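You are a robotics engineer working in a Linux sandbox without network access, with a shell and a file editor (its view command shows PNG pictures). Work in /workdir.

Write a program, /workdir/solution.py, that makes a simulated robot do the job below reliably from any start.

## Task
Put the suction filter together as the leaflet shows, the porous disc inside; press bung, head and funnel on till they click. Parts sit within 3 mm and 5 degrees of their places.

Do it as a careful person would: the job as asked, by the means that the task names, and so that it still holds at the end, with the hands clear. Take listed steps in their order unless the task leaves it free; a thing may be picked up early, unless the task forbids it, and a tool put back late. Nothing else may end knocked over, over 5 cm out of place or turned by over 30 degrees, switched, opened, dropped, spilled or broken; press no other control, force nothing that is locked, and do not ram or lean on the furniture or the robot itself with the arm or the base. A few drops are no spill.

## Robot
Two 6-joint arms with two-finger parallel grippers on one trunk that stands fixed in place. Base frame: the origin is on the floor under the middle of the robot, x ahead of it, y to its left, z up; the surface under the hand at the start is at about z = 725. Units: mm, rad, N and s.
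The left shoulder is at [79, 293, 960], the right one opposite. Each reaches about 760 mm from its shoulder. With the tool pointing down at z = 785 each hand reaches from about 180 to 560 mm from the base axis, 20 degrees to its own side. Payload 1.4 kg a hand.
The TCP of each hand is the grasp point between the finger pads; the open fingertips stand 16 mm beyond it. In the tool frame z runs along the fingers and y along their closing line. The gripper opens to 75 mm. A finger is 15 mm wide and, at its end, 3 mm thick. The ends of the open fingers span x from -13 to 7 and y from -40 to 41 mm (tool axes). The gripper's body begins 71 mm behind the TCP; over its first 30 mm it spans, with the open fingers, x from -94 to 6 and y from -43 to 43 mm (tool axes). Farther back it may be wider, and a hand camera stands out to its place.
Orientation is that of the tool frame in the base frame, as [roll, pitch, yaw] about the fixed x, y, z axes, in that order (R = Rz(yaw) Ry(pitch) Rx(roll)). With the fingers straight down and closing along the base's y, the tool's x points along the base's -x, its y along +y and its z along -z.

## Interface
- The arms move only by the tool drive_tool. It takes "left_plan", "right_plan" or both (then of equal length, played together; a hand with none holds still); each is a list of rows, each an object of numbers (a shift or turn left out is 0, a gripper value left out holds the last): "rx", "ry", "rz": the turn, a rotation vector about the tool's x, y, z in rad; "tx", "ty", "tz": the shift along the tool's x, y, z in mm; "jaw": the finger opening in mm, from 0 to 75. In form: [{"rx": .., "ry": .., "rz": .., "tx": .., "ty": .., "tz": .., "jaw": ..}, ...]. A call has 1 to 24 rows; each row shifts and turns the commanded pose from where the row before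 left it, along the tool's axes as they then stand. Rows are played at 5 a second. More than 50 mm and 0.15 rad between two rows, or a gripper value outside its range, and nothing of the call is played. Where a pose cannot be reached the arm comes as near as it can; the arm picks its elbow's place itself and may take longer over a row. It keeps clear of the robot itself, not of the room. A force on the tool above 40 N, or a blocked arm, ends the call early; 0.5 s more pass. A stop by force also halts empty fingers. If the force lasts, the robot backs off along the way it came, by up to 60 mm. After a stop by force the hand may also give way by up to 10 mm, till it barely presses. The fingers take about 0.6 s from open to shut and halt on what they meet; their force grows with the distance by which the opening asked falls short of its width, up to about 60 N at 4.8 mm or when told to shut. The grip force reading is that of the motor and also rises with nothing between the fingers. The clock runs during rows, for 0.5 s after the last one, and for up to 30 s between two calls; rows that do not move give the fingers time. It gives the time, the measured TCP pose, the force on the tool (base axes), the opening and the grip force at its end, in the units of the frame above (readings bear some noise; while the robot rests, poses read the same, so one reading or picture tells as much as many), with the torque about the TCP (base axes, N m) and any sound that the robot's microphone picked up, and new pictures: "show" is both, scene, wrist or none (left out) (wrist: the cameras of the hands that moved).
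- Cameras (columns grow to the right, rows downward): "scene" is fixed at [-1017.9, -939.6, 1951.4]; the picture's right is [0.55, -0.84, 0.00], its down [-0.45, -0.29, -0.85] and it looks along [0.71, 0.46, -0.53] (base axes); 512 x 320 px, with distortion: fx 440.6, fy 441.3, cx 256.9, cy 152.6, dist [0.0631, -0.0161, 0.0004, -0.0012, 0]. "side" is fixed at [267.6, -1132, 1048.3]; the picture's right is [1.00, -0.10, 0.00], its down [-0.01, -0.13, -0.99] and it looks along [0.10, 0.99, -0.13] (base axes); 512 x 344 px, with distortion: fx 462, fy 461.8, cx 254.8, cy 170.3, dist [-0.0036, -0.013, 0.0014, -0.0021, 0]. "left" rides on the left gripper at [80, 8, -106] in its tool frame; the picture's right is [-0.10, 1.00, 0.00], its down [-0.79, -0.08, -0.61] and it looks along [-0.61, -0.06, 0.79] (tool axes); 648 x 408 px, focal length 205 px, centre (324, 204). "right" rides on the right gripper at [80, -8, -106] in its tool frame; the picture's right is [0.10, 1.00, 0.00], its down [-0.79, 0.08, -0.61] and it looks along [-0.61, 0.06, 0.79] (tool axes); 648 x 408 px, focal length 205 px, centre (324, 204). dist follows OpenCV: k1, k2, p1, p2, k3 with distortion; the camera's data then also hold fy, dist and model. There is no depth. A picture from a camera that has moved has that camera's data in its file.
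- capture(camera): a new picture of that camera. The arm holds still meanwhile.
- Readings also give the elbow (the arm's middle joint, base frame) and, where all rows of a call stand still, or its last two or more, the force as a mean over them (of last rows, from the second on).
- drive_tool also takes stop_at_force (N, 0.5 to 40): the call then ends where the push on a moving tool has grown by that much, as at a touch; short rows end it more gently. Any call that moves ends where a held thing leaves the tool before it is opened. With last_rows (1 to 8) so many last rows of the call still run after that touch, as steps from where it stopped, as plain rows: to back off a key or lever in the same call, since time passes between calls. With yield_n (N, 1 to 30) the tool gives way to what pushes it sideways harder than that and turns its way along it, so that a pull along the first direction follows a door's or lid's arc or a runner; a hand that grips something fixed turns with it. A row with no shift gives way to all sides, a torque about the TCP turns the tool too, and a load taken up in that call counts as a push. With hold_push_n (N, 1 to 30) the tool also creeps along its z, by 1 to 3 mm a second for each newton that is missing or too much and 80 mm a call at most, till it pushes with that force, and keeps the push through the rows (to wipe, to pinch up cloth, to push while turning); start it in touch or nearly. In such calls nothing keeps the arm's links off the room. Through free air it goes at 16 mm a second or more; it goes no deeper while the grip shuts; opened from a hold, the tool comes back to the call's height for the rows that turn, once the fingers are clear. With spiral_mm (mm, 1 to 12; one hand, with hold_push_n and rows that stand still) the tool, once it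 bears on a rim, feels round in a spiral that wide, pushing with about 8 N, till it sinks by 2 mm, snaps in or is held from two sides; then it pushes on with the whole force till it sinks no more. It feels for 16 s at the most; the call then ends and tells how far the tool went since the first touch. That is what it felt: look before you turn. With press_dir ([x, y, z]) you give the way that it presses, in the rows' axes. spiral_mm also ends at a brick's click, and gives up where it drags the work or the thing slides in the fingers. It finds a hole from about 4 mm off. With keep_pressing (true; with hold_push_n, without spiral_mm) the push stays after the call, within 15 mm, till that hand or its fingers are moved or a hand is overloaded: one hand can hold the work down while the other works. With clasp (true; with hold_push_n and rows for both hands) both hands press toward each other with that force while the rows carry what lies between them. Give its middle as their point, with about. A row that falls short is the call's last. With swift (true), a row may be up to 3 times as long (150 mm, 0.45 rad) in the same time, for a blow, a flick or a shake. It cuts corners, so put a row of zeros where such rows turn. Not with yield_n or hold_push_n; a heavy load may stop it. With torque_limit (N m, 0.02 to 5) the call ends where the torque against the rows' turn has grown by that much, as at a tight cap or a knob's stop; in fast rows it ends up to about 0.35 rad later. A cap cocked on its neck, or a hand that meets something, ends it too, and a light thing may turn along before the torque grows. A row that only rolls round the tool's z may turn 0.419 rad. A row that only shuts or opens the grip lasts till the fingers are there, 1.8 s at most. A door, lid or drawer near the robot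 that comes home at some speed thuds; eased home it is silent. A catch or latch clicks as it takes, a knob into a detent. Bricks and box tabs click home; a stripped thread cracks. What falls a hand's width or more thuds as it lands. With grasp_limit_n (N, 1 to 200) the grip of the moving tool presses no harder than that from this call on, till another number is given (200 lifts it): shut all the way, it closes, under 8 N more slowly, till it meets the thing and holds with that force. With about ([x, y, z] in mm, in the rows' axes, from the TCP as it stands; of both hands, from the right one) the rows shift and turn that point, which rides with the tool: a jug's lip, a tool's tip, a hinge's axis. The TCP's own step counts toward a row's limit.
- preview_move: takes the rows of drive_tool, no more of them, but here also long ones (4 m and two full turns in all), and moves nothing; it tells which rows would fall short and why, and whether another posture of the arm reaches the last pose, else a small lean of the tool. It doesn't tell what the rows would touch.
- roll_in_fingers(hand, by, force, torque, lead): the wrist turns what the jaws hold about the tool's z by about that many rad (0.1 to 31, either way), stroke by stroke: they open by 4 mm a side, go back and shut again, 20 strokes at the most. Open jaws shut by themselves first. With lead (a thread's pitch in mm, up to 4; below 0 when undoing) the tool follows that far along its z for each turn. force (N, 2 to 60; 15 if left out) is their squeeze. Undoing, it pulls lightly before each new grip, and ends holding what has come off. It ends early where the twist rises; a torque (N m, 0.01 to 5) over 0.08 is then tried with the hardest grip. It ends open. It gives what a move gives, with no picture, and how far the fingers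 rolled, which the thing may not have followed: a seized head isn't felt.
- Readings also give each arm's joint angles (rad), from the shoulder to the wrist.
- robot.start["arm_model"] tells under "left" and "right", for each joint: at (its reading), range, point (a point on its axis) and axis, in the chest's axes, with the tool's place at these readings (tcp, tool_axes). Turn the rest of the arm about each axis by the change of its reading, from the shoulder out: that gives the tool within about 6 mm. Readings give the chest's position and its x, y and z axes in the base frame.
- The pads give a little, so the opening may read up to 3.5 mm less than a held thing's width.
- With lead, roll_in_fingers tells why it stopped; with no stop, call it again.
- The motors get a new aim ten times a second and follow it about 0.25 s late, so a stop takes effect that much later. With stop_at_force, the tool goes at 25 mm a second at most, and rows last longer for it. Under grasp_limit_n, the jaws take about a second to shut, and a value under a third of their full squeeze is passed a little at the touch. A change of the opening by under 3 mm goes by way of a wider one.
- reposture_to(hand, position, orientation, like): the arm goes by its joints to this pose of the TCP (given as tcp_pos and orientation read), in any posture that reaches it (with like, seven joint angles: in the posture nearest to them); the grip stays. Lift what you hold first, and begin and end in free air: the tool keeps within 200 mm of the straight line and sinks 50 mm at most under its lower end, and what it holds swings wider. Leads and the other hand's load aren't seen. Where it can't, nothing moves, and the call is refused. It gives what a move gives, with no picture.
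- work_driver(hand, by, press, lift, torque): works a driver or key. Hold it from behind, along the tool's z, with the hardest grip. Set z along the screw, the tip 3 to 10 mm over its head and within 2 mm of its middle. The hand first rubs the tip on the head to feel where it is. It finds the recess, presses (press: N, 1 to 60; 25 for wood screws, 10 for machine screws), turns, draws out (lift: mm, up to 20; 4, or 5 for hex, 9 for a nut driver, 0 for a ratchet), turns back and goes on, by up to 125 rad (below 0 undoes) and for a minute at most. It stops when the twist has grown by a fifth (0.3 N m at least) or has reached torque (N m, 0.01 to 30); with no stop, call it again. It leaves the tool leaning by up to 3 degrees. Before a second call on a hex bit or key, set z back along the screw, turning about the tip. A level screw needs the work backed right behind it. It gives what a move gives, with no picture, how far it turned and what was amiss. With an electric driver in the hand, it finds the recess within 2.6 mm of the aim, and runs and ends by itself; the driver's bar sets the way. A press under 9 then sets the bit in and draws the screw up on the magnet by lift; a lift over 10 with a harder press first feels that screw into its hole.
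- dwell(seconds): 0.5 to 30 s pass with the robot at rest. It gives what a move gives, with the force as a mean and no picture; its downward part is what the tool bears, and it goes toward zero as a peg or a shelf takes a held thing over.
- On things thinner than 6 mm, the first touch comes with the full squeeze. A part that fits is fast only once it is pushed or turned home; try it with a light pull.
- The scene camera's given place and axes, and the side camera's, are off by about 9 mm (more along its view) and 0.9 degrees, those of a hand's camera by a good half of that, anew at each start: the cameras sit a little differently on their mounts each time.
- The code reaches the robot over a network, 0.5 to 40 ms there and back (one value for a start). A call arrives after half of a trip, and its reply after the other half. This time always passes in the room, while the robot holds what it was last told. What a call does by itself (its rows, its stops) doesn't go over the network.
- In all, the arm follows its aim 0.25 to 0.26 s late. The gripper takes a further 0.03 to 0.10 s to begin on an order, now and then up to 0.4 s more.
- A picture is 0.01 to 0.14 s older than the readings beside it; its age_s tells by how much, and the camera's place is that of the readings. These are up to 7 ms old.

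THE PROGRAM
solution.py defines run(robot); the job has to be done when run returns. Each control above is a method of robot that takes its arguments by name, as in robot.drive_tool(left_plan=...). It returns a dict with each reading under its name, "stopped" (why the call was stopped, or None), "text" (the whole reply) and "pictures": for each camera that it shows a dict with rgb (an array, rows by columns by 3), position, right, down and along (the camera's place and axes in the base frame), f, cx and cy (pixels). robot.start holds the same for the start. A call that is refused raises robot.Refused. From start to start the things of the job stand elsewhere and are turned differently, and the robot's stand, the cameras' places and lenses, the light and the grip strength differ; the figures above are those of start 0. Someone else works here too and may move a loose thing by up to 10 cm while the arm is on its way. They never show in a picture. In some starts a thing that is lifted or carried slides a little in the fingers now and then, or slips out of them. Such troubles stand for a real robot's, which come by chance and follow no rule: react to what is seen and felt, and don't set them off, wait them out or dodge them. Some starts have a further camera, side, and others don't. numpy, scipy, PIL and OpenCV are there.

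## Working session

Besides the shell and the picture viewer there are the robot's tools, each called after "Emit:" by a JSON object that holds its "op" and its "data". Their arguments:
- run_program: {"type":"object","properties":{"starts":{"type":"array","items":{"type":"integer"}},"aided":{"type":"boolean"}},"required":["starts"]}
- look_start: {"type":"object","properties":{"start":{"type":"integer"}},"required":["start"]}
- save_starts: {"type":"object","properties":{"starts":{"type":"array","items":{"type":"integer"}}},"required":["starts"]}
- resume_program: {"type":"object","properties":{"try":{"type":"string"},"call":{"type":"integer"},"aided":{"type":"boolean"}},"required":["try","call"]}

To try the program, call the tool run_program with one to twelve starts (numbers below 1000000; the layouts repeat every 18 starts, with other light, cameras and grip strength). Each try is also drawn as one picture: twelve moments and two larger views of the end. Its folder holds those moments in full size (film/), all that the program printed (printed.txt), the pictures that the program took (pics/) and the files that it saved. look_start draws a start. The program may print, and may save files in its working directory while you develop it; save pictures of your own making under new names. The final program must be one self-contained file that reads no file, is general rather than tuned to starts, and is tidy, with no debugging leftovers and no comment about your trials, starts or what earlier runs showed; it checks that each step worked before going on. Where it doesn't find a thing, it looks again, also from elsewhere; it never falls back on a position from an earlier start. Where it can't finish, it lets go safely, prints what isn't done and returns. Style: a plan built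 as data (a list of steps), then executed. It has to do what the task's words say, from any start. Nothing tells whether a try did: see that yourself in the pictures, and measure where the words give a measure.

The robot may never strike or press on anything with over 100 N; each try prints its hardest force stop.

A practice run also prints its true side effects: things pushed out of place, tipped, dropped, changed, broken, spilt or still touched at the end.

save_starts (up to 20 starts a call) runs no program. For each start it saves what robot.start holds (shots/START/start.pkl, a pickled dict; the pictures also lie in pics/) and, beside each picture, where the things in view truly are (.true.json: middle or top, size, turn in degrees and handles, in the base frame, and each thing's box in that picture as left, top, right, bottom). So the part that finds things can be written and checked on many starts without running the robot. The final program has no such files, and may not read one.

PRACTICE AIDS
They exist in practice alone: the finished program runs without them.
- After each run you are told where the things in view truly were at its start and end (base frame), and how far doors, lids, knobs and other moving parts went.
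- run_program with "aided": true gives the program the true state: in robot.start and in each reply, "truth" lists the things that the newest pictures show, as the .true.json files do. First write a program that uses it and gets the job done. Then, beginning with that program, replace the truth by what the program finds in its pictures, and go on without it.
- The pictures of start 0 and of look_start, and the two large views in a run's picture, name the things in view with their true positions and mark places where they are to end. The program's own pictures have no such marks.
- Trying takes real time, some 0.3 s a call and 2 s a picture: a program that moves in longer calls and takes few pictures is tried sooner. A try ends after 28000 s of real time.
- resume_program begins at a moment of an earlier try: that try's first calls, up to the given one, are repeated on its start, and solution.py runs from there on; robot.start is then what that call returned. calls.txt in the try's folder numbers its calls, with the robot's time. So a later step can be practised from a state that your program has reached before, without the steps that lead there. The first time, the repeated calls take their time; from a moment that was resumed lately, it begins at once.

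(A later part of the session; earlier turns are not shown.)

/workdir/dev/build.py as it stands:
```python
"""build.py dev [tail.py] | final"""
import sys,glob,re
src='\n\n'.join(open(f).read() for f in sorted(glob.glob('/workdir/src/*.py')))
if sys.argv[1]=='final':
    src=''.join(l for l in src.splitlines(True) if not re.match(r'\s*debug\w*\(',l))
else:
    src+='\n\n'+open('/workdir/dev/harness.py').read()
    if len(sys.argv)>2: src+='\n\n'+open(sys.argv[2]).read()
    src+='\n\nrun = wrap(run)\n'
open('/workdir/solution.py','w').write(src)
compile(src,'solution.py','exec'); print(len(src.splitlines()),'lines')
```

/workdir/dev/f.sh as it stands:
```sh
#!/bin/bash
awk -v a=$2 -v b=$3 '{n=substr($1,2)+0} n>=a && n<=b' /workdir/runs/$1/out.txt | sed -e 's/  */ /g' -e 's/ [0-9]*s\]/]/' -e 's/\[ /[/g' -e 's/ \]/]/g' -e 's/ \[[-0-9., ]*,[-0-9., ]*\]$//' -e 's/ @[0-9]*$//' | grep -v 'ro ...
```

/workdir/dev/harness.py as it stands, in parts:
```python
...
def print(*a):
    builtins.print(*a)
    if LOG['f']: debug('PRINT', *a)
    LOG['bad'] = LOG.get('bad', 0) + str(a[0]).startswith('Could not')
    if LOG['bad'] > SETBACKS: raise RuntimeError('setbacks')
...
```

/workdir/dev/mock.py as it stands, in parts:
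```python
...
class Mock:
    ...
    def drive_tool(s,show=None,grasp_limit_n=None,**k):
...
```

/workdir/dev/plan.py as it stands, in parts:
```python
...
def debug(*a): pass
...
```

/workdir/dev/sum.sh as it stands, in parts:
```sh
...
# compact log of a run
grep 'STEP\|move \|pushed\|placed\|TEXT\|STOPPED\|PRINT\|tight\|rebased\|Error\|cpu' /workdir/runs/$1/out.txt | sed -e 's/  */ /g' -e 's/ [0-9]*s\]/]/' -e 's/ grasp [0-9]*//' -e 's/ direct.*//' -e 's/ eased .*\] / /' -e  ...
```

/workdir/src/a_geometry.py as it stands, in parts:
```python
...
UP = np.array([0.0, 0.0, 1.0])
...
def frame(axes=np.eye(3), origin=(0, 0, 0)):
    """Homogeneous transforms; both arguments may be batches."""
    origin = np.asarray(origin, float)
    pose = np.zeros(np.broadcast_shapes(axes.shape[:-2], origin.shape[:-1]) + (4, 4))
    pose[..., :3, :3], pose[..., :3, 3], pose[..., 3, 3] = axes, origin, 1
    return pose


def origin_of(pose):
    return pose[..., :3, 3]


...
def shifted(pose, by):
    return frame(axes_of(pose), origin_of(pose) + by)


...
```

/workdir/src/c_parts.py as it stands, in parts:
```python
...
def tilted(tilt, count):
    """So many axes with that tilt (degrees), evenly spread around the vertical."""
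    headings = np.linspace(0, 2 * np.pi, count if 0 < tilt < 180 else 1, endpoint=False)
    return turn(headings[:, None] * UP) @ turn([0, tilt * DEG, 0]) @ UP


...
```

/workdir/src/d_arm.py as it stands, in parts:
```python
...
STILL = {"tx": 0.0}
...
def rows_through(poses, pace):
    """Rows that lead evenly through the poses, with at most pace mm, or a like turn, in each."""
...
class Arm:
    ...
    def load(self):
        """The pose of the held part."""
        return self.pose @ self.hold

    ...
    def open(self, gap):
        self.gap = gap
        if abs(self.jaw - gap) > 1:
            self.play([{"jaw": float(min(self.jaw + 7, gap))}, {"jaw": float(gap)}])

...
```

Emit:
{"op": "run_program", "data": {"starts": [20,0,1,4,8,9,12,14,15,17], "aided": true}}

```text
start 20: the program ran to its end; ended at 486 s after 296 calls; force stops 0; side effects: none; picture: runs/024_start20/film.png
truly, at the start (base frame, mm): porous disc middle [226.0, 34.0, 731.0], turned -64.0 degrees; funnel lid middle [249.0, -237.0, 744.0], turned 54.0 degrees; rubber bung middle [477.0, 237.0, 739.0], turned -180.0 degrees; filter head middle [468.0, 83.0, 761.0], turned -137.0 degrees; filter funnel middle [274.0, -123.0, 770.0], turned 62.0 degrees; suction foot middle [407.0, -60.0, 762.0], turned -90.0 degrees; filter set board middle [380.0, -60.0, 743.0], turned -90.0 degrees; suction filter leaflet middle [665.0, 24.0, 858.0], turned -90.0 degrees
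truly, at the end (base frame, mm): funnel lid middle [406.0, -59.0, 907.0], turned -86.0 degrees; rubber bung middle [405.0, -60.0, 790.0], turned 151.0 degrees; filter head middle [406.0, -60.0, 804.0], turned -148.0 degrees; filter funnel middle [406.0, -60.0, 864.0], turned 33.0 degrees; folded teal t-shirt middle [374.0, -619.0, 754.0], turned -89.0 degrees; folded teal t-shirt middle [391.0, -614.0, 734.0], turned -91.0 degrees; suction foot middle [407.0, -60.0, 762.0], turned -90.0 degrees; filter set board middle [380.0, -60.0, 743.0], turned -90.0 degrees
The suction filter is put together.

start 0: the program ran to its end; ended at 510 s after 307 calls; force stops 0; side effects: none; picture: runs/024_start0/film.png
truly, at the start (base frame, mm): porous disc middle [286.0, -27.0, 731.0], turned 170.0 degrees; funnel lid middle [364.0, -186.0, 747.0], turned 78.0 degrees; rubber bung middle [484.0, 229.0, 747.0], turned -126.0 degrees; filter head middle [535.0, -143.0, 761.0], turned 152.0 degrees; filter funnel middle [299.0, 176.0, 768.0], turned 101.0 degrees; suction foot middle [457.0, 40.0, 762.0], turned -90.0 degrees; filter set board middle [430.0, 40.0, 743.0], turned -90.0 degrees; suction filter leaflet middle [729.0, -31.0, 858.0], turned -93.0 degrees
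truly, at the end (base frame, mm): porous disc middle [456.0, 41.0, 832.0], turned -179.0 degrees; funnel lid middle [455.0, 41.0, 908.0], turned 68.0 degrees; rubber bung middle [455.0, 40.0, 790.0], turned -146.0 degrees; filter head middle [456.0, 40.0, 804.0], turned -168.0 degrees; filter funnel middle [456.0, 41.0, 864.0], turned 150.0 degrees; folded teal t-shirt middle [424.0, -519.0, 754.0], turned -89.0 degrees; folded teal t-shirt middle [441.0, -514.0, 734.0], turned -91.0 degrees
The suction filter is put together.

start 1: the program ran to its end; ended at 414 s after 254 calls; force stops 0; side effects: none; picture: runs/024_start1/film.png
truly, at the start (base frame, mm): porous disc middle [515.0, 267.0, 731.0], turned 90.0 degrees; funnel lid middle [323.0, -108.0, 747.0], turned 50.0 degrees; rubber bung middle [354.0, 148.0, 747.0], turned 89.0 degrees; filter head middle [351.0, -259.0, 761.0], turned -160.0 degrees; filter funnel middle [561.0, 29.0, 768.0], turned 2.0 degrees; suction foot middle [457.0, -10.0, 762.0], turned -90.0 degrees; filter set board middle [430.0, -10.0, 743.0], turned -90.0 degrees
truly, at the end (base frame, mm): porous disc middle [455.0, -10.0, 832.0], turned 109.0 degrees; funnel lid middle [456.0, -11.0, 907.0], turned 41.0 degrees; rubber bung middle [455.0, -10.0, 790.0], turned 79.0 degrees; filter head middle [456.0, -10.0, 804.0], turned -149.0 degrees; filter funnel middle [456.0, -10.0, 864.0], turned -17.0 degrees; folded teal t-shirt middle [424.0, -569.0, 754.0], turned -89.0 degrees; folded teal t-shirt middle [441.0, -564.0, 734.0], turned -91.0 degrees
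truly, parts that move: brown sample box left side turns from 90 (shut) to 0 (open) degrees: 0 at the start, 0 to 0 on the way, 0 at the end
The suction filter is put together.

start 4: the program ran to its end; ended at 453 s after 274 calls; force stops 0; side effects: none; picture: runs/024_start4/film.png
truly, at the start (base frame, mm): porous disc middle [479.0, 214.0, 739.0], turned -143.0 degrees; funnel lid middle [249.0, 118.0, 744.0], turned -87.0 degrees; rubber bung middle [276.0, 4.0, 747.0], turned -167.0 degrees; filter head middle [429.0, -197.0, 761.0], turned 31.0 degrees; filter funnel middle [364.0, 260.0, 767.0], turned -132.0 degrees; suction foot middle [407.0, -10.0, 762.0], turned -90.0 degrees; filter set board middle [380.0, -10.0, 743.0], turned -90.0 degrees; suction filter leaflet middle [655.0, -74.0, 858.0], turned -80.0 degrees
truly, at the end (base frame, mm): porous disc middle [405.0, -10.0, 832.0], turned -173.0 degrees; funnel lid middle [405.0, -10.0, 907.0], turned 152.0 degrees; rubber bung middle [405.0, -10.0, 790.0], turned 164.0 degrees; filter head middle [406.0, -10.0, 804.0], turned 11.0 degrees; filter funnel middle [406.0, -10.0, 864.0], turned 159.0 degrees; folded teal t-shirt middle [374.0, -569.0, 754.0], turned -89.0 degrees; folded teal t-shirt middle [391.0, -564.0, 734.0], turned -91.0 degrees
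The suction filter is put together.

start 8: the program ran to its end; ended at 541 s after 328 calls; force stops 0; side effects: none; picture: runs/024_start8/film.png
truly, at the start (base frame, mm): porous disc middle [311.0, -17.0, 738.0], turned 105.0 degrees; funnel lid middle [441.0, -204.0, 747.0], turned -141.0 degrees; rubber bung middle [299.0, 127.0, 743.0], turned 156.0 degrees; filter head middle [284.0, -199.0, 753.0], turned -158.0 degrees; filter funnel middle [450.0, 329.0, 762.0], turned -64.0 degrees; suction foot middle [457.0, 40.0, 762.0], turned -90.0 degrees; filter set board middle [430.0, 40.0, 743.0], turned -90.0 degrees
truly, at the end (base frame, mm): porous disc middle [455.0, 40.0, 832.0], turned -134.0 degrees; funnel lid middle [456.0, 40.0, 908.0], turned -112.0 degrees; rubber bung middle [455.0, 40.0, 790.0], turned -166.0 degrees; filter head middle [456.0, 40.0, 804.0], turned -174.0 degrees; filter funnel middle [456.0, 40.0, 864.0], turned -95.0 degrees; folded teal t-shirt middle [424.0, -519.0, 754.0], turned -89.0 degrees; folded teal t-shirt middle [441.0, -514.0, 734.0], turned -91.0 degrees
The suction filter is put together.

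start 9: the program ran to its end; ended at 475 s after 291 calls; force stops 0; side effects: none; picture: runs/024_start9/film.png
truly, at the start (base frame, mm): porous disc middle [363.0, 324.0, 731.0], turned 30.0 degrees; funnel lid middle [292.0, -155.0, 743.0], turned -31.0 degrees; rubber bung middle [316.0, -40.0, 747.0], turned 126.0 degrees; filter head middle [552.0, 79.0, 753.0], turned -92.0 degrees; filter funnel middle [508.0, 253.0, 770.0], turned 122.0 degrees; suction foot middle [457.0, 40.0, 762.0], turned -90.0 degrees; filter set board middle [430.0, 40.0, 743.0], turned -90.0 degrees
truly, at the end (base frame, mm): funnel lid middle [454.0, 40.0, 908.0], turned 24.0 degrees; rubber bung middle [455.0, 40.0, 790.0], turned 148.0 degrees; filter head middle [455.0, 40.0, 804.0], turned -111.0 degrees; filter funnel middle [455.0, 40.0, 864.0], turned 83.0 degrees; folded teal t-shirt middle [424.0, -519.0, 754.0], turned -89.0 degrees; folded teal t-shirt middle [441.0, -514.0, 734.0], turned -91.0 degrees
Could not put the funnel on the head this time: the left arm was stopped (stopped in row 10 (left hand): the held thing left the tool; the commanded pose is now the measured one).
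The lid is no longer where it was.
Could not put the lid on the funnel this time: something has been moved.
The suction filter is put together.

start 12: the program ran to its end; ended at 464 s after 287 calls; force stops 0; side effects: none; picture: runs/024_start12/film.png
truly, at the start (base frame, mm): porous disc middle [294.0, 190.0, 731.0], turned 90.0 degrees; funnel lid middle [276.0, 75.0, 739.0], turned 114.0 degrees; rubber bung middle [330.0, 296.0, 747.0], turned -34.0 degrees; filter head middle [424.0, -172.0, 753.0], turned 61.0 degrees; filter funnel middle [521.0, 325.0, 770.0], turned 30.0 degrees; filter set board middle [430.0, 90.0, 743.0], turned -90.0 degrees; suction foot middle [457.0, 90.0, 762.0], turned -90.0 degrees
truly, at the end (base frame, mm): porous disc middle [455.0, 90.0, 832.0], turned 143.0 degrees; funnel lid middle [455.0, 90.0, 907.0], turned 155.0 degrees; rubber bung middle [455.0, 90.0, 790.0], turned -26.0 degrees; filter head middle [455.0, 90.0, 804.0], turned 81.0 degrees; filter funnel middle [455.0, 90.0, 864.0], turned 2.0 degrees; folded teal t-shirt middle [424.0, -469.0, 754.0], turned -89.0 degrees; folded teal t-shirt middle [441.0, -464.0, 734.0], turned -91.0 degrees; suction foot middle [457.0, 90.0, 762.0], turned -90.0 degrees; filter set board middle [430.0, 90.0, 743.0], turned -90.0 degrees
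Could not lay the disc into the head this time: the disc lies otherwise than it seemed from afar.
Could not lay the disc into the head this time: the left arm was stopped (stopped in row 11 (left hand): the held thing left the tool; the commanded pose is now the measured one).
The suction filter is put together.

start 14: the program ran to its end; ended at 644 s after 398 calls; force stops 0; side effects: none; picture: runs/024_start14/film.png
truly, at the start (base frame, mm): porous disc middle [321.0, 113.0, 739.0], turned 100.0 degrees; funnel lid middle [375.0, -312.0, 747.0], turned 14.0 degrees; rubber bung middle [395.0, 132.0, 747.0], turned 132.0 degrees; filter head middle [469.0, 83.0, 761.0], turned 174.0 degrees; filter funnel middle [318.0, -136.0, 770.0], turned -85.0 degrees; suction foot middle [457.0, -110.0, 762.0], turned -90.0 degrees; filter set board middle [430.0, -110.0, 743.0], turned -90.0 degrees; suction filter leaflet middle [694.0, -133.0, 858.0], turned -84.0 degrees
truly, at the end (base frame, mm): porous disc middle [456.0, -109.0, 832.0], turned 71.0 degrees; funnel lid middle [456.0, -110.0, 907.0], turned 26.0 degrees; rubber bung middle [456.0, -110.0, 790.0], turned 110.0 degrees; filter head middle [456.0, -110.0, 804.0], turned 164.0 degrees; filter funnel middle [456.0, -110.0, 864.0], turned -73.0 degrees; folded teal t-shirt middle [424.0, -669.0, 754.0], turned -89.0 degrees; folded teal t-shirt middle [441.0, -664.0, 734.0], turned -91.0 degrees; filter set board middle [430.0, -110.0, 743.0], turned -90.0 degrees; suction foot middle [457.0, -110.0, 762.0], turned -90.0 degrees
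truly, parts that move: brown sample box left lid wing turns from 90 (shut) to 0 (open) degrees: 0 at the start, 0 to 0 on the way, 0 at the end; brown sample box left back ear turns from 90 (shut) to 0 (open) degrees: 0 at the start, 0 to 0 on the way, 0 at the end; brown sample box left front ear turns from 90 (shut) to 0 (open) degrees: 0 at the start, 0 to 0 on the way, 0 at the end
Could not put the funnel on the head this time: the right arm was stopped (stopped in row 13 (right hand): the held thing left the tool; the commanded pose is now the measured one).
The lid is no longer where it was.
Could not put the lid on the funnel this time: something has been moved.
The suction filter is put together.

start 15: the program ran to its end; ended at 455 s after 274 calls; force stops 0; side effects: none; picture: runs/024_start15/film.png
truly, at the start (base frame, mm): porous disc middle [446.0, 183.0, 739.0], turned 177.0 degrees; funnel lid middle [334.0, -184.0, 747.0], turned 66.0 degrees; rubber bung middle [493.0, -28.0, 747.0], turned 180.0 degrees; filter head middle [273.0, -304.0, 761.0], turned -155.0 degrees; filter funnel middle [243.0, -61.0, 767.0], turned 82.0 degrees; suction foot middle [407.0, -60.0, 762.0], turned -90.0 degrees; filter set board middle [380.0, -60.0, 743.0], turned -90.0 degrees; suction filter leaflet middle [677.0, -110.0, 858.0], turned -89.0 degrees; folded teal t-shirt middle [374.0, -619.0, 754.0], turned -89.0 degrees; folded teal t-shirt middle [391.0, -614.0, 734.0], turned -91.0 degrees
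truly, at the end (base frame, mm): porous disc middle [405.0, -60.0, 832.0], turned 157.0 degrees; funnel lid middle [405.0, -60.0, 907.0], turned 57.0 degrees; rubber bung middle [405.0, -60.0, 790.0], turned -161.0 degrees; filter head middle [406.0, -60.0, 804.0], turned -175.0 degrees; filter funnel middle [406.0, -60.0, 864.0], turned 172.0 degrees; folded teal t-shirt middle [374.0, -619.0, 754.0], turned -89.0 degrees; folded teal t-shirt middle [391.0, -614.0, 734.0], turned -91.0 degrees; suction foot middle [407.0, -60.0, 762.0], turned -90.0 degrees; filter set board middle [380.0, -60.0, 743.0], turned -90.0 degrees
truly, parts that move: brown sample box left side turns from 90 (shut) to 0 (open) degrees: 0 at the start, 0 to 0 on the way, 0 at the end; brown sample box left back ear turns from 90 (shut) to 0 (open) degrees: 0 at the start, 0 to 0 on the way, 0 at the end; brown sample box left front ear turns from 90 (shut) to 0 (open) degrees: 0 at the start, 0 to 0 on the way, 0 at the end; brown sample box left lid wing turns from 90 (shut) to 0 (open) degrees: 0 at the start, 0 to 0 on the way, 0 at the end
The suction filter is put together.

start 17: the program ran to its end; ended at 666 s after 402 calls; force stops 0; side effects: none; picture: runs/024_start17/film.png
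truly, at the start (base frame, mm): porous disc middle [517.0, -17.0, 731.0], turned -144.0 degrees; funnel lid middle [376.0, -270.0, 745.0], turned 96.0 degrees; rubber bung middle [229.0, 96.0, 746.0], turned -100.0 degrees; filter head middle [255.0, -74.0, 753.0], turned -134.0 degrees; filter funnel middle [450.0, 181.0, 770.0], turned 78.0 degrees; suction foot middle [407.0, -10.0, 762.0], turned -90.0 degrees; filter set board middle [380.0, -10.0, 743.0], turned -90.0 degrees; suction filter leaflet middle [651.0, 28.0, 858.0], turned -91.0 degrees
truly, at the end (base frame, mm): porous disc middle [407.0, -10.0, 832.0], turned -123.0 degrees; funnel lid middle [407.0, -9.0, 908.0], turned 157.0 degrees; rubber bung middle [406.0, -10.0, 790.0], turned 21.0 degrees; filter head middle [407.0, -10.0, 804.0], turned 177.0 degrees; filter funnel middle [407.0, -9.0, 864.0], turned 60.0 degrees; folded teal t-shirt middle [374.0, -569.0, 754.0], turned -89.0 degrees; folded teal t-shirt middle [391.0, -564.0, 734.0], turned -91.0 degrees
Could not put the lid on the funnel this time: the right arm was stopped (stopped in row 8 (right hand): the held thing left the tool; the commanded pose is now the measured one).
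The lid is no longer where it was.
Could not put the lid on the funnel this time: something has been moved.
The suction filter is put together.
```

```bash
cd /workdir; for n in 20 0 1 4 8 9 12 14 15 17; do r=024_start$n; echo "== $n: $(grep 'heard\|pushed\|STEP p\|STEP l\|tight\|rebased\|fall short' runs/$r/out.txt | sed -e 's/^\[[0-9]* [0-9]*s\] //' -e 's/TEXT heard: //' -e 's/ eased.*//' -e 's/STEP press.*/PRESS/' -e 's/STEP [a-z]* the \([a-z]*\).*/\U\1/' -e 's/pushed //' -e 's/tight route [a-z]* \(.....\).*/tight\1/' -e 's/rebased.*/rebased/' -e 's/.*fall short.*/refused/' | tr '\n' ' ')"; done; grep -h 'placed' runs/024_*/out.txt | grep disc | sed -e 's/  */ /g' | cut -c1-150; for n in 9 14 17; do grep 'found lid\|check lid 0\.[0-3]' runs/024_start$n/out.txt | sed -e 's/  */ /g' | awk '!/check/ || $NF>0.4' | cut -c1-130; done
```

```text
== 20: BUNG 4.5 PRESS snap 0.3 HEAD snap 0.4 DISC 4.3 3.9 3.5 FUNNEL snap 0.4 LID pop 0.6 PRESS snap 0.2 
== 0: BUNG 13.1 12.3 13.1 5.5 PRESS snap -0.0 HEAD snap 0.1 DISC 3.6 2.5 FUNNEL snap, pop snap -0.2 LID 1.4 
== 1: BUNG 5.1 PRESS snap -0.1 HEAD snap -0.5 DISC 3.2 FUNNEL snap -0.1 LID pop 1.7 snap 
== 4: BUNG 4.0 PRESS snap 0.3 HEAD snap 0.5 DISC 4.5 2.8 FUNNEL snap -0.4 LID 0.8 
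== 8: BUNG 6.4 PRESS snap 1.9 HEAD snap -0.2 DISC 5.4 4.0 pop snap 3.8 3.8 4.0 4.2 3.4 FUNNEL snap 0.8 LID 2.0 
== 9: BUNG 4.3 PRESS snap 0.1 HEAD snap -0.1 DISC 1.7 FUNNEL FUNNEL snap -0.5 LID LID 0.7 
== 12: BUNG 2.3 PRESS snap 1.9 HEAD snap 0.4 DISC DISC thud DISC 2.2 FUNNEL snap pop 0.6 PRESS snap 2.6 LID 0.6 
== 14: BUNG 13.5 12.7 12.3 12.0 11.8 12.2 12.6 12.7 12.8 3.4 PRESS snap -0.7 HEAD rebased snap -0.3 DISC rebased 2.3 FUNNEL thud FUNNEL rebased snap, pop snap 0.2 LID LID 1.5 
== 15: BUNG 4.5 PRESS snap -0.1 HEAD snap -0.9 pop PRESS snap -0.4 DISC 1.9 FUNNEL pop snap snap -0.8 LID 1.2 
== 17: BUNG -1.0 BUNG 13.9 13.1 14.5 12.6 12.3 13.8 14.5 13.0 0.6 PRESS snap 0.8 HEAD snap 0.2 DISC 3.3 FUNNEL snap -0.4 LID LID LID 1.3 
[225 371s] placed 0.95 [ 0.18 -0.1 -0.05] disc [ 26.28 0.36 107.06] tilt 0.4 [-0.25 0.26] true [ 26. 1. 108.] tilt 0 @225
[175 286s] placed 0.81 [-0.4 -0.23 -0.04] disc [ 25.3 -0.29 107.14] tilt 0.4 [-0.37 0.12] true [ 25. 0. 107.] tilt 1 @175
[192 310s] placed 0.93 [-0.57 0.17 0.27] disc [ 25.1 0.93 107.3 ] tilt 0.5 [-0.37 0.26] true [ 25. 1. 108.] tilt 1 @192
[281 456s] placed 0.87 [-0.57 0.32 0.43] disc [ 25.79 -0.47 107.58] tilt 0.6 [ 0.22 -0.51] true [ 26. 0. 107.] tilt 1 @281
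[186 305s] placed 0.99 [-0.07 -0.1 0.08] disc [ 25.61 -0.02 107.12] tilt 0.5 [-0.5 0.16] true [ 25. 0. 107.] tilt 0 @186
[283 475s] placed 0.97 [ 0.01 -0.17 0.04] disc [ 26.24 0.98 107.28] tilt 0.1 [-0.04 0.13] true [ 26. 0. 107.] tilt 1 @283
[199 325s] placed 0.99 [-1.01 0.14 0.71] disc [ 24.83 0.14 107.64] tilt 0.4 [ 0.06 -0.42] true [ 25. 0. 107.] tilt 1 @199
[186 301s] placed 0.93 [-0.38 -0.44 0.05] disc [ 25.07 -0.71 107.06] tilt 0.6 [-0.46 0.37] true [ 25. 0. 107.] tilt 1 @186
[248 408s] placed 0.93 [-0.59 -0.26 0.08] disc [ 25.78 -0.29 107.1 ] tilt 0.3 [0.22 0.18] true [ 26. 0. 107.] tilt 1 @248
[179 295s] placed 0.82 [ 0.26 -0.4 -0.15] disc [ 25.59 -1.07 107.19] tilt 0.1 [0.08 0.12] true [ 25. -1. 108.] tilt 0 @179
[22 29s] found lid [-137.59 -194.95 18.13] tilt 11.1 [-11.04 -0.14] true [-138. -195. 18.] tilt 11 @22
[248 404s] check lid 0.0 0.8
[248 404s] found lid [-182.93 -155.85 13.27] tilt 0.8 [-0.49 0.59] true [-182. -156. 14.] tilt 0 @248
[22 29s] found lid [ -55.62 -202.3 22.81] tilt 1.7 [-1.6 -0.68] true [ -55. -202. 22.] tilt 0 @22
[359 581s] check lid 0.03 0.8
[359 581s] found lid [ -9.17 -175.45 22.25] tilt 1.8 [-1.38 -1.12] true [ -8. -175. 22.] tilt 0 @359
[22 28s] found lid [ -3.9 -259.82 19.56] tilt 16.9 [ 0.11 -16.67] true [ -4. -260. 20.] tilt 16 @22
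[352 586s] found lid [ 0.41 -278.4 12.78] tilt 12.2 [ -0.05 -12.08] true [ -2. -268. 18.] tilt 12 @352
[358 594s] check lid 0.26 0.81
[358 594s] found lid [ -1.16 -267.79 18.53] tilt 12.6 [ 0.43 -12.44] true [ -2. -268. 18.] tilt 12 @358
```

```bash
cd /workdir; grep -h 'disc .*true' runs/0[12]*/out.txt | sed -e 's/.*true .* tilt \([0-9]*\) .*/\1/' | sort -n | uniq -c | tr '\n' ';'; echo; for n in 14 17; do grep 'pushed' runs/024_start$n/out.txt | head -10 | sed -e 's/  */ /g' | cut -c1-90; done; dev/f.sh 024_start14 40 150 | grep 'held\|base' | sed -e 's/tilt.*true/true/' | paste - - | cut -c1-150 | head -12
cat > dev/x_wig.py <<'EOF'
def run(robot):
    st=robot.start; h=min(('left','right'),key=lambda h:st.get(h+'_grip_width',99))
    def rd(r): return frame(Rotation.from_euler('xyz',r[h+'_orientation']).as_matrix(),r[h+'_tcp_pos'])
    p0=rd(st); cmd=p0
    def go(ps,pace,tag):
        nonlocal cmd
        r=robot.drive_tool(**{h+'_plan':rows_through([cmd,*ps],pace)+[STILL]*2}); cmd=ps[-1]
        debug(tag,origin_of(rd(r)-p0),r[h+'_mean force'],r.get('heard'))
    go([shifted(p0,-1.5*UP)],2,'down')
    for k,rad in enumerate((1.5,2.5,3.5)):
        c=shifted(p0,-(2+.5*k)*UP); go(list(shifted(c,rad*tilted(90,8)[[0,1,2,3,4,5,6,7,0]]))+[c],rad/2.2,f'circle {rad}')
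    go([shifted(p0,-6*UP)],2,'down')
EOF
python dev/build.py dev dev/x_wig.py
```

```text
    354 0;    249 1;    135 2;    104 3;     32 4;     11 5;     10 6;      7 7;      4 8;      5 9;      4 10;     10 12;     19 13;     10 14;      1 16;      4 22;      1 23;      1 41;      1 170;      2 176;      3 177;     10 178;     13 179;     10 180;
[59 102s] pushed 13.5 eased [ 0.41 -0.44 13.51] [ 0.09 -0.3 4.34] 0
[71 122s] pushed 12.7 eased [ 0.28 -0.77 11.94] [-0.19 -0.63 6.55] 0
[83 142s] pushed 12.3 eased [-0.77 -0.86 11.9 ] [-1.02 -0.71 6.74] 0
[95 161s] pushed 12.0 eased [-0.53 -0.32 11.78] [-3.64 -2.29 2.65] 0
[106 177s] pushed 11.8 eased [ 0.43 0.34 11.62] [-2.15 -1.74 1.14] 0
[116 193s] pushed 12.2 eased [ 0.36 -0.25 11.54] [-1.55 -0.92 5.13] 0
[129 215s] pushed 12.6 eased [-1.36 -1.14 12.35] [-2.88 -1.05 0.46] 0
[140 232s] pushed 12.7 eased [-0.37 -0.85 12.66] [-1.19 -0.85 3.9 ] 0
[152 251s] pushed 12.8 eased [ 0.03 -0.51 12.91] [ 0.52 -0.55 2.95] 0
[174 286s] pushed 3.4 eased [0.73 0.67 3.51] [1.01 0.65 3.78] 0
[53 94s] pushed -1.0 eased [ 0.44 1.53 -0.84] [-1.02 -3.53 2.96] 0
[89 160s] pushed 13.9 eased [-0.03 -0.42 13.54] [-3.68 2.64 5.56] 0
[100 178s] pushed 13.1 eased [ 0.13 -0.67 13.3 ] [-4.2 2.12 4.47] 0
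[108 191s] pushed 14.5 eased [ 0.26 -0.3 14.57] [-3.86 1.9 3.39] 0
[120 212s] pushed 12.6 eased [ 0.5 -0.56 12.82] [-3.97 2.17 4.3 ] 0
[129 226s] pushed 12.3 eased [ 0.58 -0.31 12.2 ] [-2.95 2.01 4.23] 0
[140 244s] pushed 13.8 eased [ 0.14 0.51 13.17] [-2.6 2.47 5.47] 0
[151 263s] pushed 14.5 eased [ 0.36 -0.11 14.35] [-6.05 4.5 5.48] 0
[160 278s] pushed 13.0 eased [ 0.18 -1.53 12.87] [-2.7 0.38 4.65] 0
[182 315s] pushed 0.6 eased [ 1.65 -0.97 1.48] [-5.7 2.34 6.85] 0
[41] held bung [21.96 -1.38 96.11] true [22. -2. 96.] tilt 1	[41] base foot [25.65 0.33 37.] true [27. 0. 37.] tilt 0
[44] held bung [25.64 1.24 92.16] true [25. 0. 92.] tilt 0	[44] base foot [25.41 0.91 37.] true [27. 0. 37.] tilt 0
[49] held bung [22.98 0.48 82.02] true [23. 0. 82.] tilt 1	[49] base foot [25.61 0.59 37.] true [27. 0. 37.] tilt 0
[61] held bung [27.74 1.89 85.67] true [28. 2. 85.] tilt 0	[61] base foot [25.71 0.42 37.] true [27. 0. 37.] tilt 0
[73] held bung [28.7 1.54 84.21] true [29. 2. 84.] tilt 0	[73] base foot [25.74 0.2 37.] true [27. 0. 37.] tilt 0
[85] held bung [29.01 1.22 85.3] true [29. 1. 85.] tilt 0	[85] base foot [25.72 0.15 37.] true [27. 0. 37.] tilt 0
[97] held bung [27.54 2.36 86.7] true [28. 2. 86.] tilt 0	[97] base foot [25.63 0.79 37.] true [27. 0. 37.] tilt 0
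[108] held bung [25.82 1.77 85.07] true [26. 1. 85.] tilt 0	[108] base foot [25.7 0.78 37.] true [27. 0. 37.] tilt 0
[118] held bung [27.43 1.02 85.41] true [27. 1. 85.] tilt 0	[118] base foot [25.86 0.24 37.] true [27. 0. 37.] tilt 0
[131] held bung [29.01 0.52 86.75] true [29. 1. 86.] tilt 0	[131] base foot [25.79 0.04 37.] true [27. 0. 37.] tilt 0
[142] held bung [28.3 1.98 85.89] true [28. 2. 85.] tilt 0	[142] base foot [25.79 0.54 37.] true [27. 0. 37.] tilt 0
1796 lines
```

```bash
cd /workdir; grep -m1 'disc .*true .* tilt 1[78][0-9]' runs/0[12]*/out.txt | sed -e 's/  */ /g' | cut -c1-160; python - <<'EOF'
import glob,json
for n in range(18):
    T={}
    for m in (n,n+18):
        for f in glob.glob(f'/workdir/shots/{m}/pics/*.true.json'):
            j=json.load(open(f)); j=j['things'] if isinstance(j,dict) else j
            for t in j: T[t['name']]=t
    print(n,[T.get(k,{}).get('tilt') for k in ('rubber bung','filter head','porous disc','filter funnel','funnel lid')],end='; ')
print(); print(T['porous disc'])
EOF
```

```text
runs/016_start1/out.txt:[1365 2022s] found disc [ 4.49 -146.21 16.05] tilt 0.7 [-0.72 -0.14] true [ 7. -149. 14.] tilt 180 @1365
0 [0, 0, 0, 13, 0]; 1 [0, 0, 0, 13, 0]; 2 [0, 0, 0, 0, 13]; 3 [0, 0, 0, 0, 0]; 4 [0, 0, 0, 11, 13]; 5 [68, 0, 0, 0, 0]; 6 [0, 0, 0, 0, 0]; 7 [68, 0, 0, 10, 14]; 8 [19, 0, 23, 0, 0]; 9 [0, 0, 0, 0, 11]; 10 [68, 0, 14, 0, 0]; 11 [68, 0, 14, 0, 0]; 12 [0, 0, 0, 0, 0]; 13 [0, 0, 13, 0, 0]; 14 [0, 0, 0, 0, 0]; 15 [0, 0, 0, 11, 0]; 16 [0, 0, 13, 0, 0]; 17 [90, 0, 0, 0, 16]; 
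{'name': 'porous disc', 'centre': [517.0, -17.0, 731.0], 'size': [40.0, 40.0, 12.0], 'yaw': -144.0, 'tilt': 0, 'foot_top_z': [725.0, 737.0], 'box': [272, 206, 288, 222]}
```

Emit:
{"op": "resume_program", "data": {"try": "024_start14", "call": 59}}

```text
start 14: the program ran to its end; ended at 118 s after 5 calls; force stops 0; side effects: filter bung is still touched; picture: runs/025_start14/film.png
truly, at the start (base frame, mm): porous disc middle [321.0, 113.0, 739.0], turned 100.0 degrees; funnel lid middle [375.0, -312.0, 747.0], turned 14.0 degrees; rubber bung middle [395.0, 132.0, 747.0], turned 132.0 degrees; filter head middle [469.0, 83.0, 761.0], turned 174.0 degrees; filter funnel middle [318.0, -136.0, 770.0], turned -85.0 degrees; suction foot middle [457.0, -110.0, 762.0], turned -90.0 degrees; filter set board middle [430.0, -110.0, 743.0], turned -90.0 degrees; suction filter leaflet middle [694.0, -133.0, 858.0], turned -84.0 degrees
truly, at the end (base frame, mm): porous disc middle [321.0, 113.0, 739.0], turned 100.0 degrees; funnel lid middle [375.0, -312.0, 747.0], turned 14.0 degrees; rubber bung middle [456.0, -110.0, 796.0], turned 111.0 degrees; filter head middle [469.0, 83.0, 761.0], turned 174.0 degrees; filter funnel middle [318.0, -136.0, 770.0], turned -85.0 degrees; suction foot middle [457.0, -110.0, 762.0], turned -90.0 degrees; filter set board middle [430.0, -110.0, 743.0], turned -90.0 degrees; suction filter leaflet middle [694.0, -133.0, 858.0], turned -84.0 degrees; sieve set board middle [655.0, -110.0, 424.0], turned -90.0 degrees
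truly, parts that move: brown sample box left lid wing turns from 90 (shut) to 0 (open) degrees: 0 at the start, 0 to 0 on the way, 0 at the end
```

Emit:
{"op": "resume_program", "data": {"try": "024_start17", "call": 89}}

```text
start 17: the program ran to its end; ended at 176 s after 5 calls; force stops 0; side effects: filter bung is still touched; picture: runs/026_start17/film.png
truly, at the start (base frame, mm): porous disc middle [517.0, -17.0, 731.0], turned -144.0 degrees; funnel lid middle [376.0, -270.0, 745.0], turned 96.0 degrees; rubber bung middle [229.0, 96.0, 746.0], turned -100.0 degrees; filter head middle [255.0, -74.0, 753.0], turned -134.0 degrees; filter funnel middle [450.0, 181.0, 770.0], turned 78.0 degrees; suction foot middle [407.0, -10.0, 762.0], turned -90.0 degrees; filter set board middle [380.0, -10.0, 743.0], turned -90.0 degrees; suction filter leaflet middle [651.0, 28.0, 858.0], turned -91.0 degrees
truly, at the end (base frame, mm): porous disc middle [517.0, -17.0, 731.0], turned -144.0 degrees; funnel lid middle [376.0, -270.0, 745.0], turned 95.0 degrees; rubber bung middle [406.0, -10.0, 795.0], turned 21.0 degrees; filter head middle [255.0, -74.0, 753.0], turned -134.0 degrees; filter funnel middle [450.0, 181.0, 770.0], turned 78.0 degrees; suction foot middle [407.0, -10.0, 762.0], turned -90.0 degrees; filter set board middle [380.0, -10.0, 743.0], turned -90.0 degrees; suction filter leaflet middle [651.0, 28.0, 858.0], turned -91.0 degrees; folded teal t-shirt middle [374.0, -569.0, 754.0], turned -89.0 degrees; folded teal t-shirt middle [391.0, -564.0, 734.0], turned -91.0 degrees
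```

```bash
cd /workdir && ls src dev runs | head -100 && wc -l src/*.py && cat dev/x_wig.py
```

```text
dev:
__pycache__
base.py
bias.py
bias2.py
body.py
build.py
cal1.py
cal2.py
cal3.py
d4.pkl
det5.py
det5b.py
det6.py
detb.py
ed.py
f.sh
fing.py
harness.py
hist.py
mock.py
mont.py
off.py
pl.py
plan.py
prelude.py
prof.py
reach.py
seat.py
sh.py
shelf.py
show1.py
stand.py
stiff.py
sum.sh
t1.py
t10.py
t11.py
t12.py
t2.py
t3.py
t4.py
t5.py
t6.py
t7.py
t8.py
t9.py
tr.py
trk.py
txt.py
vis0.py
x_pop.py
x_shelf.py
x_survey.py
x_wig.py
x_wrist.py

runs:
002_start0
003_start0
003_start11
003_start3
004_start11
004_start13
004_start14
004_start3
006_start14
006_start3
007_start3
008_start0
008_start1
008_start10
008_start12
008_start15
008_start2
008_start4
008_start5
008_start6
008_start7
008_start8
008_start9
009_start13
010_start13
011_start13
012_start13
013_start13
014_start13
015_start0
015_start1
015_start13
015_start4
016_start0
016_start1
016_start13
016_start4
017_start13
017_start16
018_start16
019_start16
019_start5
  255 src/a_geometry.py
  399 src/b_vision.py
  180 src/c_parts.py
  200 src/d_arm.py
  199 src/e_bench.py
  130 src/f_grasps.py
  354 src/g_steps.py
 1717 total
def run(robot):
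    st=robot.start; h=min(('left','right'),key=lambda h:st.get(h+'_grip_width',99))
    def rd(r): return frame(Rotation.from_euler('xyz',r[h+'_orientation']).as_matrix(),r[h+'_tcp_pos'])
    p0=rd(st); cmd=p0
    def go(ps,pace,tag):
        nonlocal cmd
        r=robot.drive_tool(**{h+'_plan':rows_through([cmd,*ps],pace)+[STILL]*2}); cmd=ps[-1]
        debug(tag,origin_of(rd(r)-p0),r[h+'_mean force'],r.get('heard'))
    go([shifted(p0,-1.5*UP)],2,'down')
    for k,rad in enumerate((1.5,2.5,3.5)):
        c=shifted(p0,-(2+.5*k)*UP); go(list(shifted(c,rad*tilted(90,8)[[0,1,2,3,4,5,6,7,0]]))+[c],rad/2.2,f'circle {rad}')
    go([shifted(p0,-6*UP)],2,'down')
```

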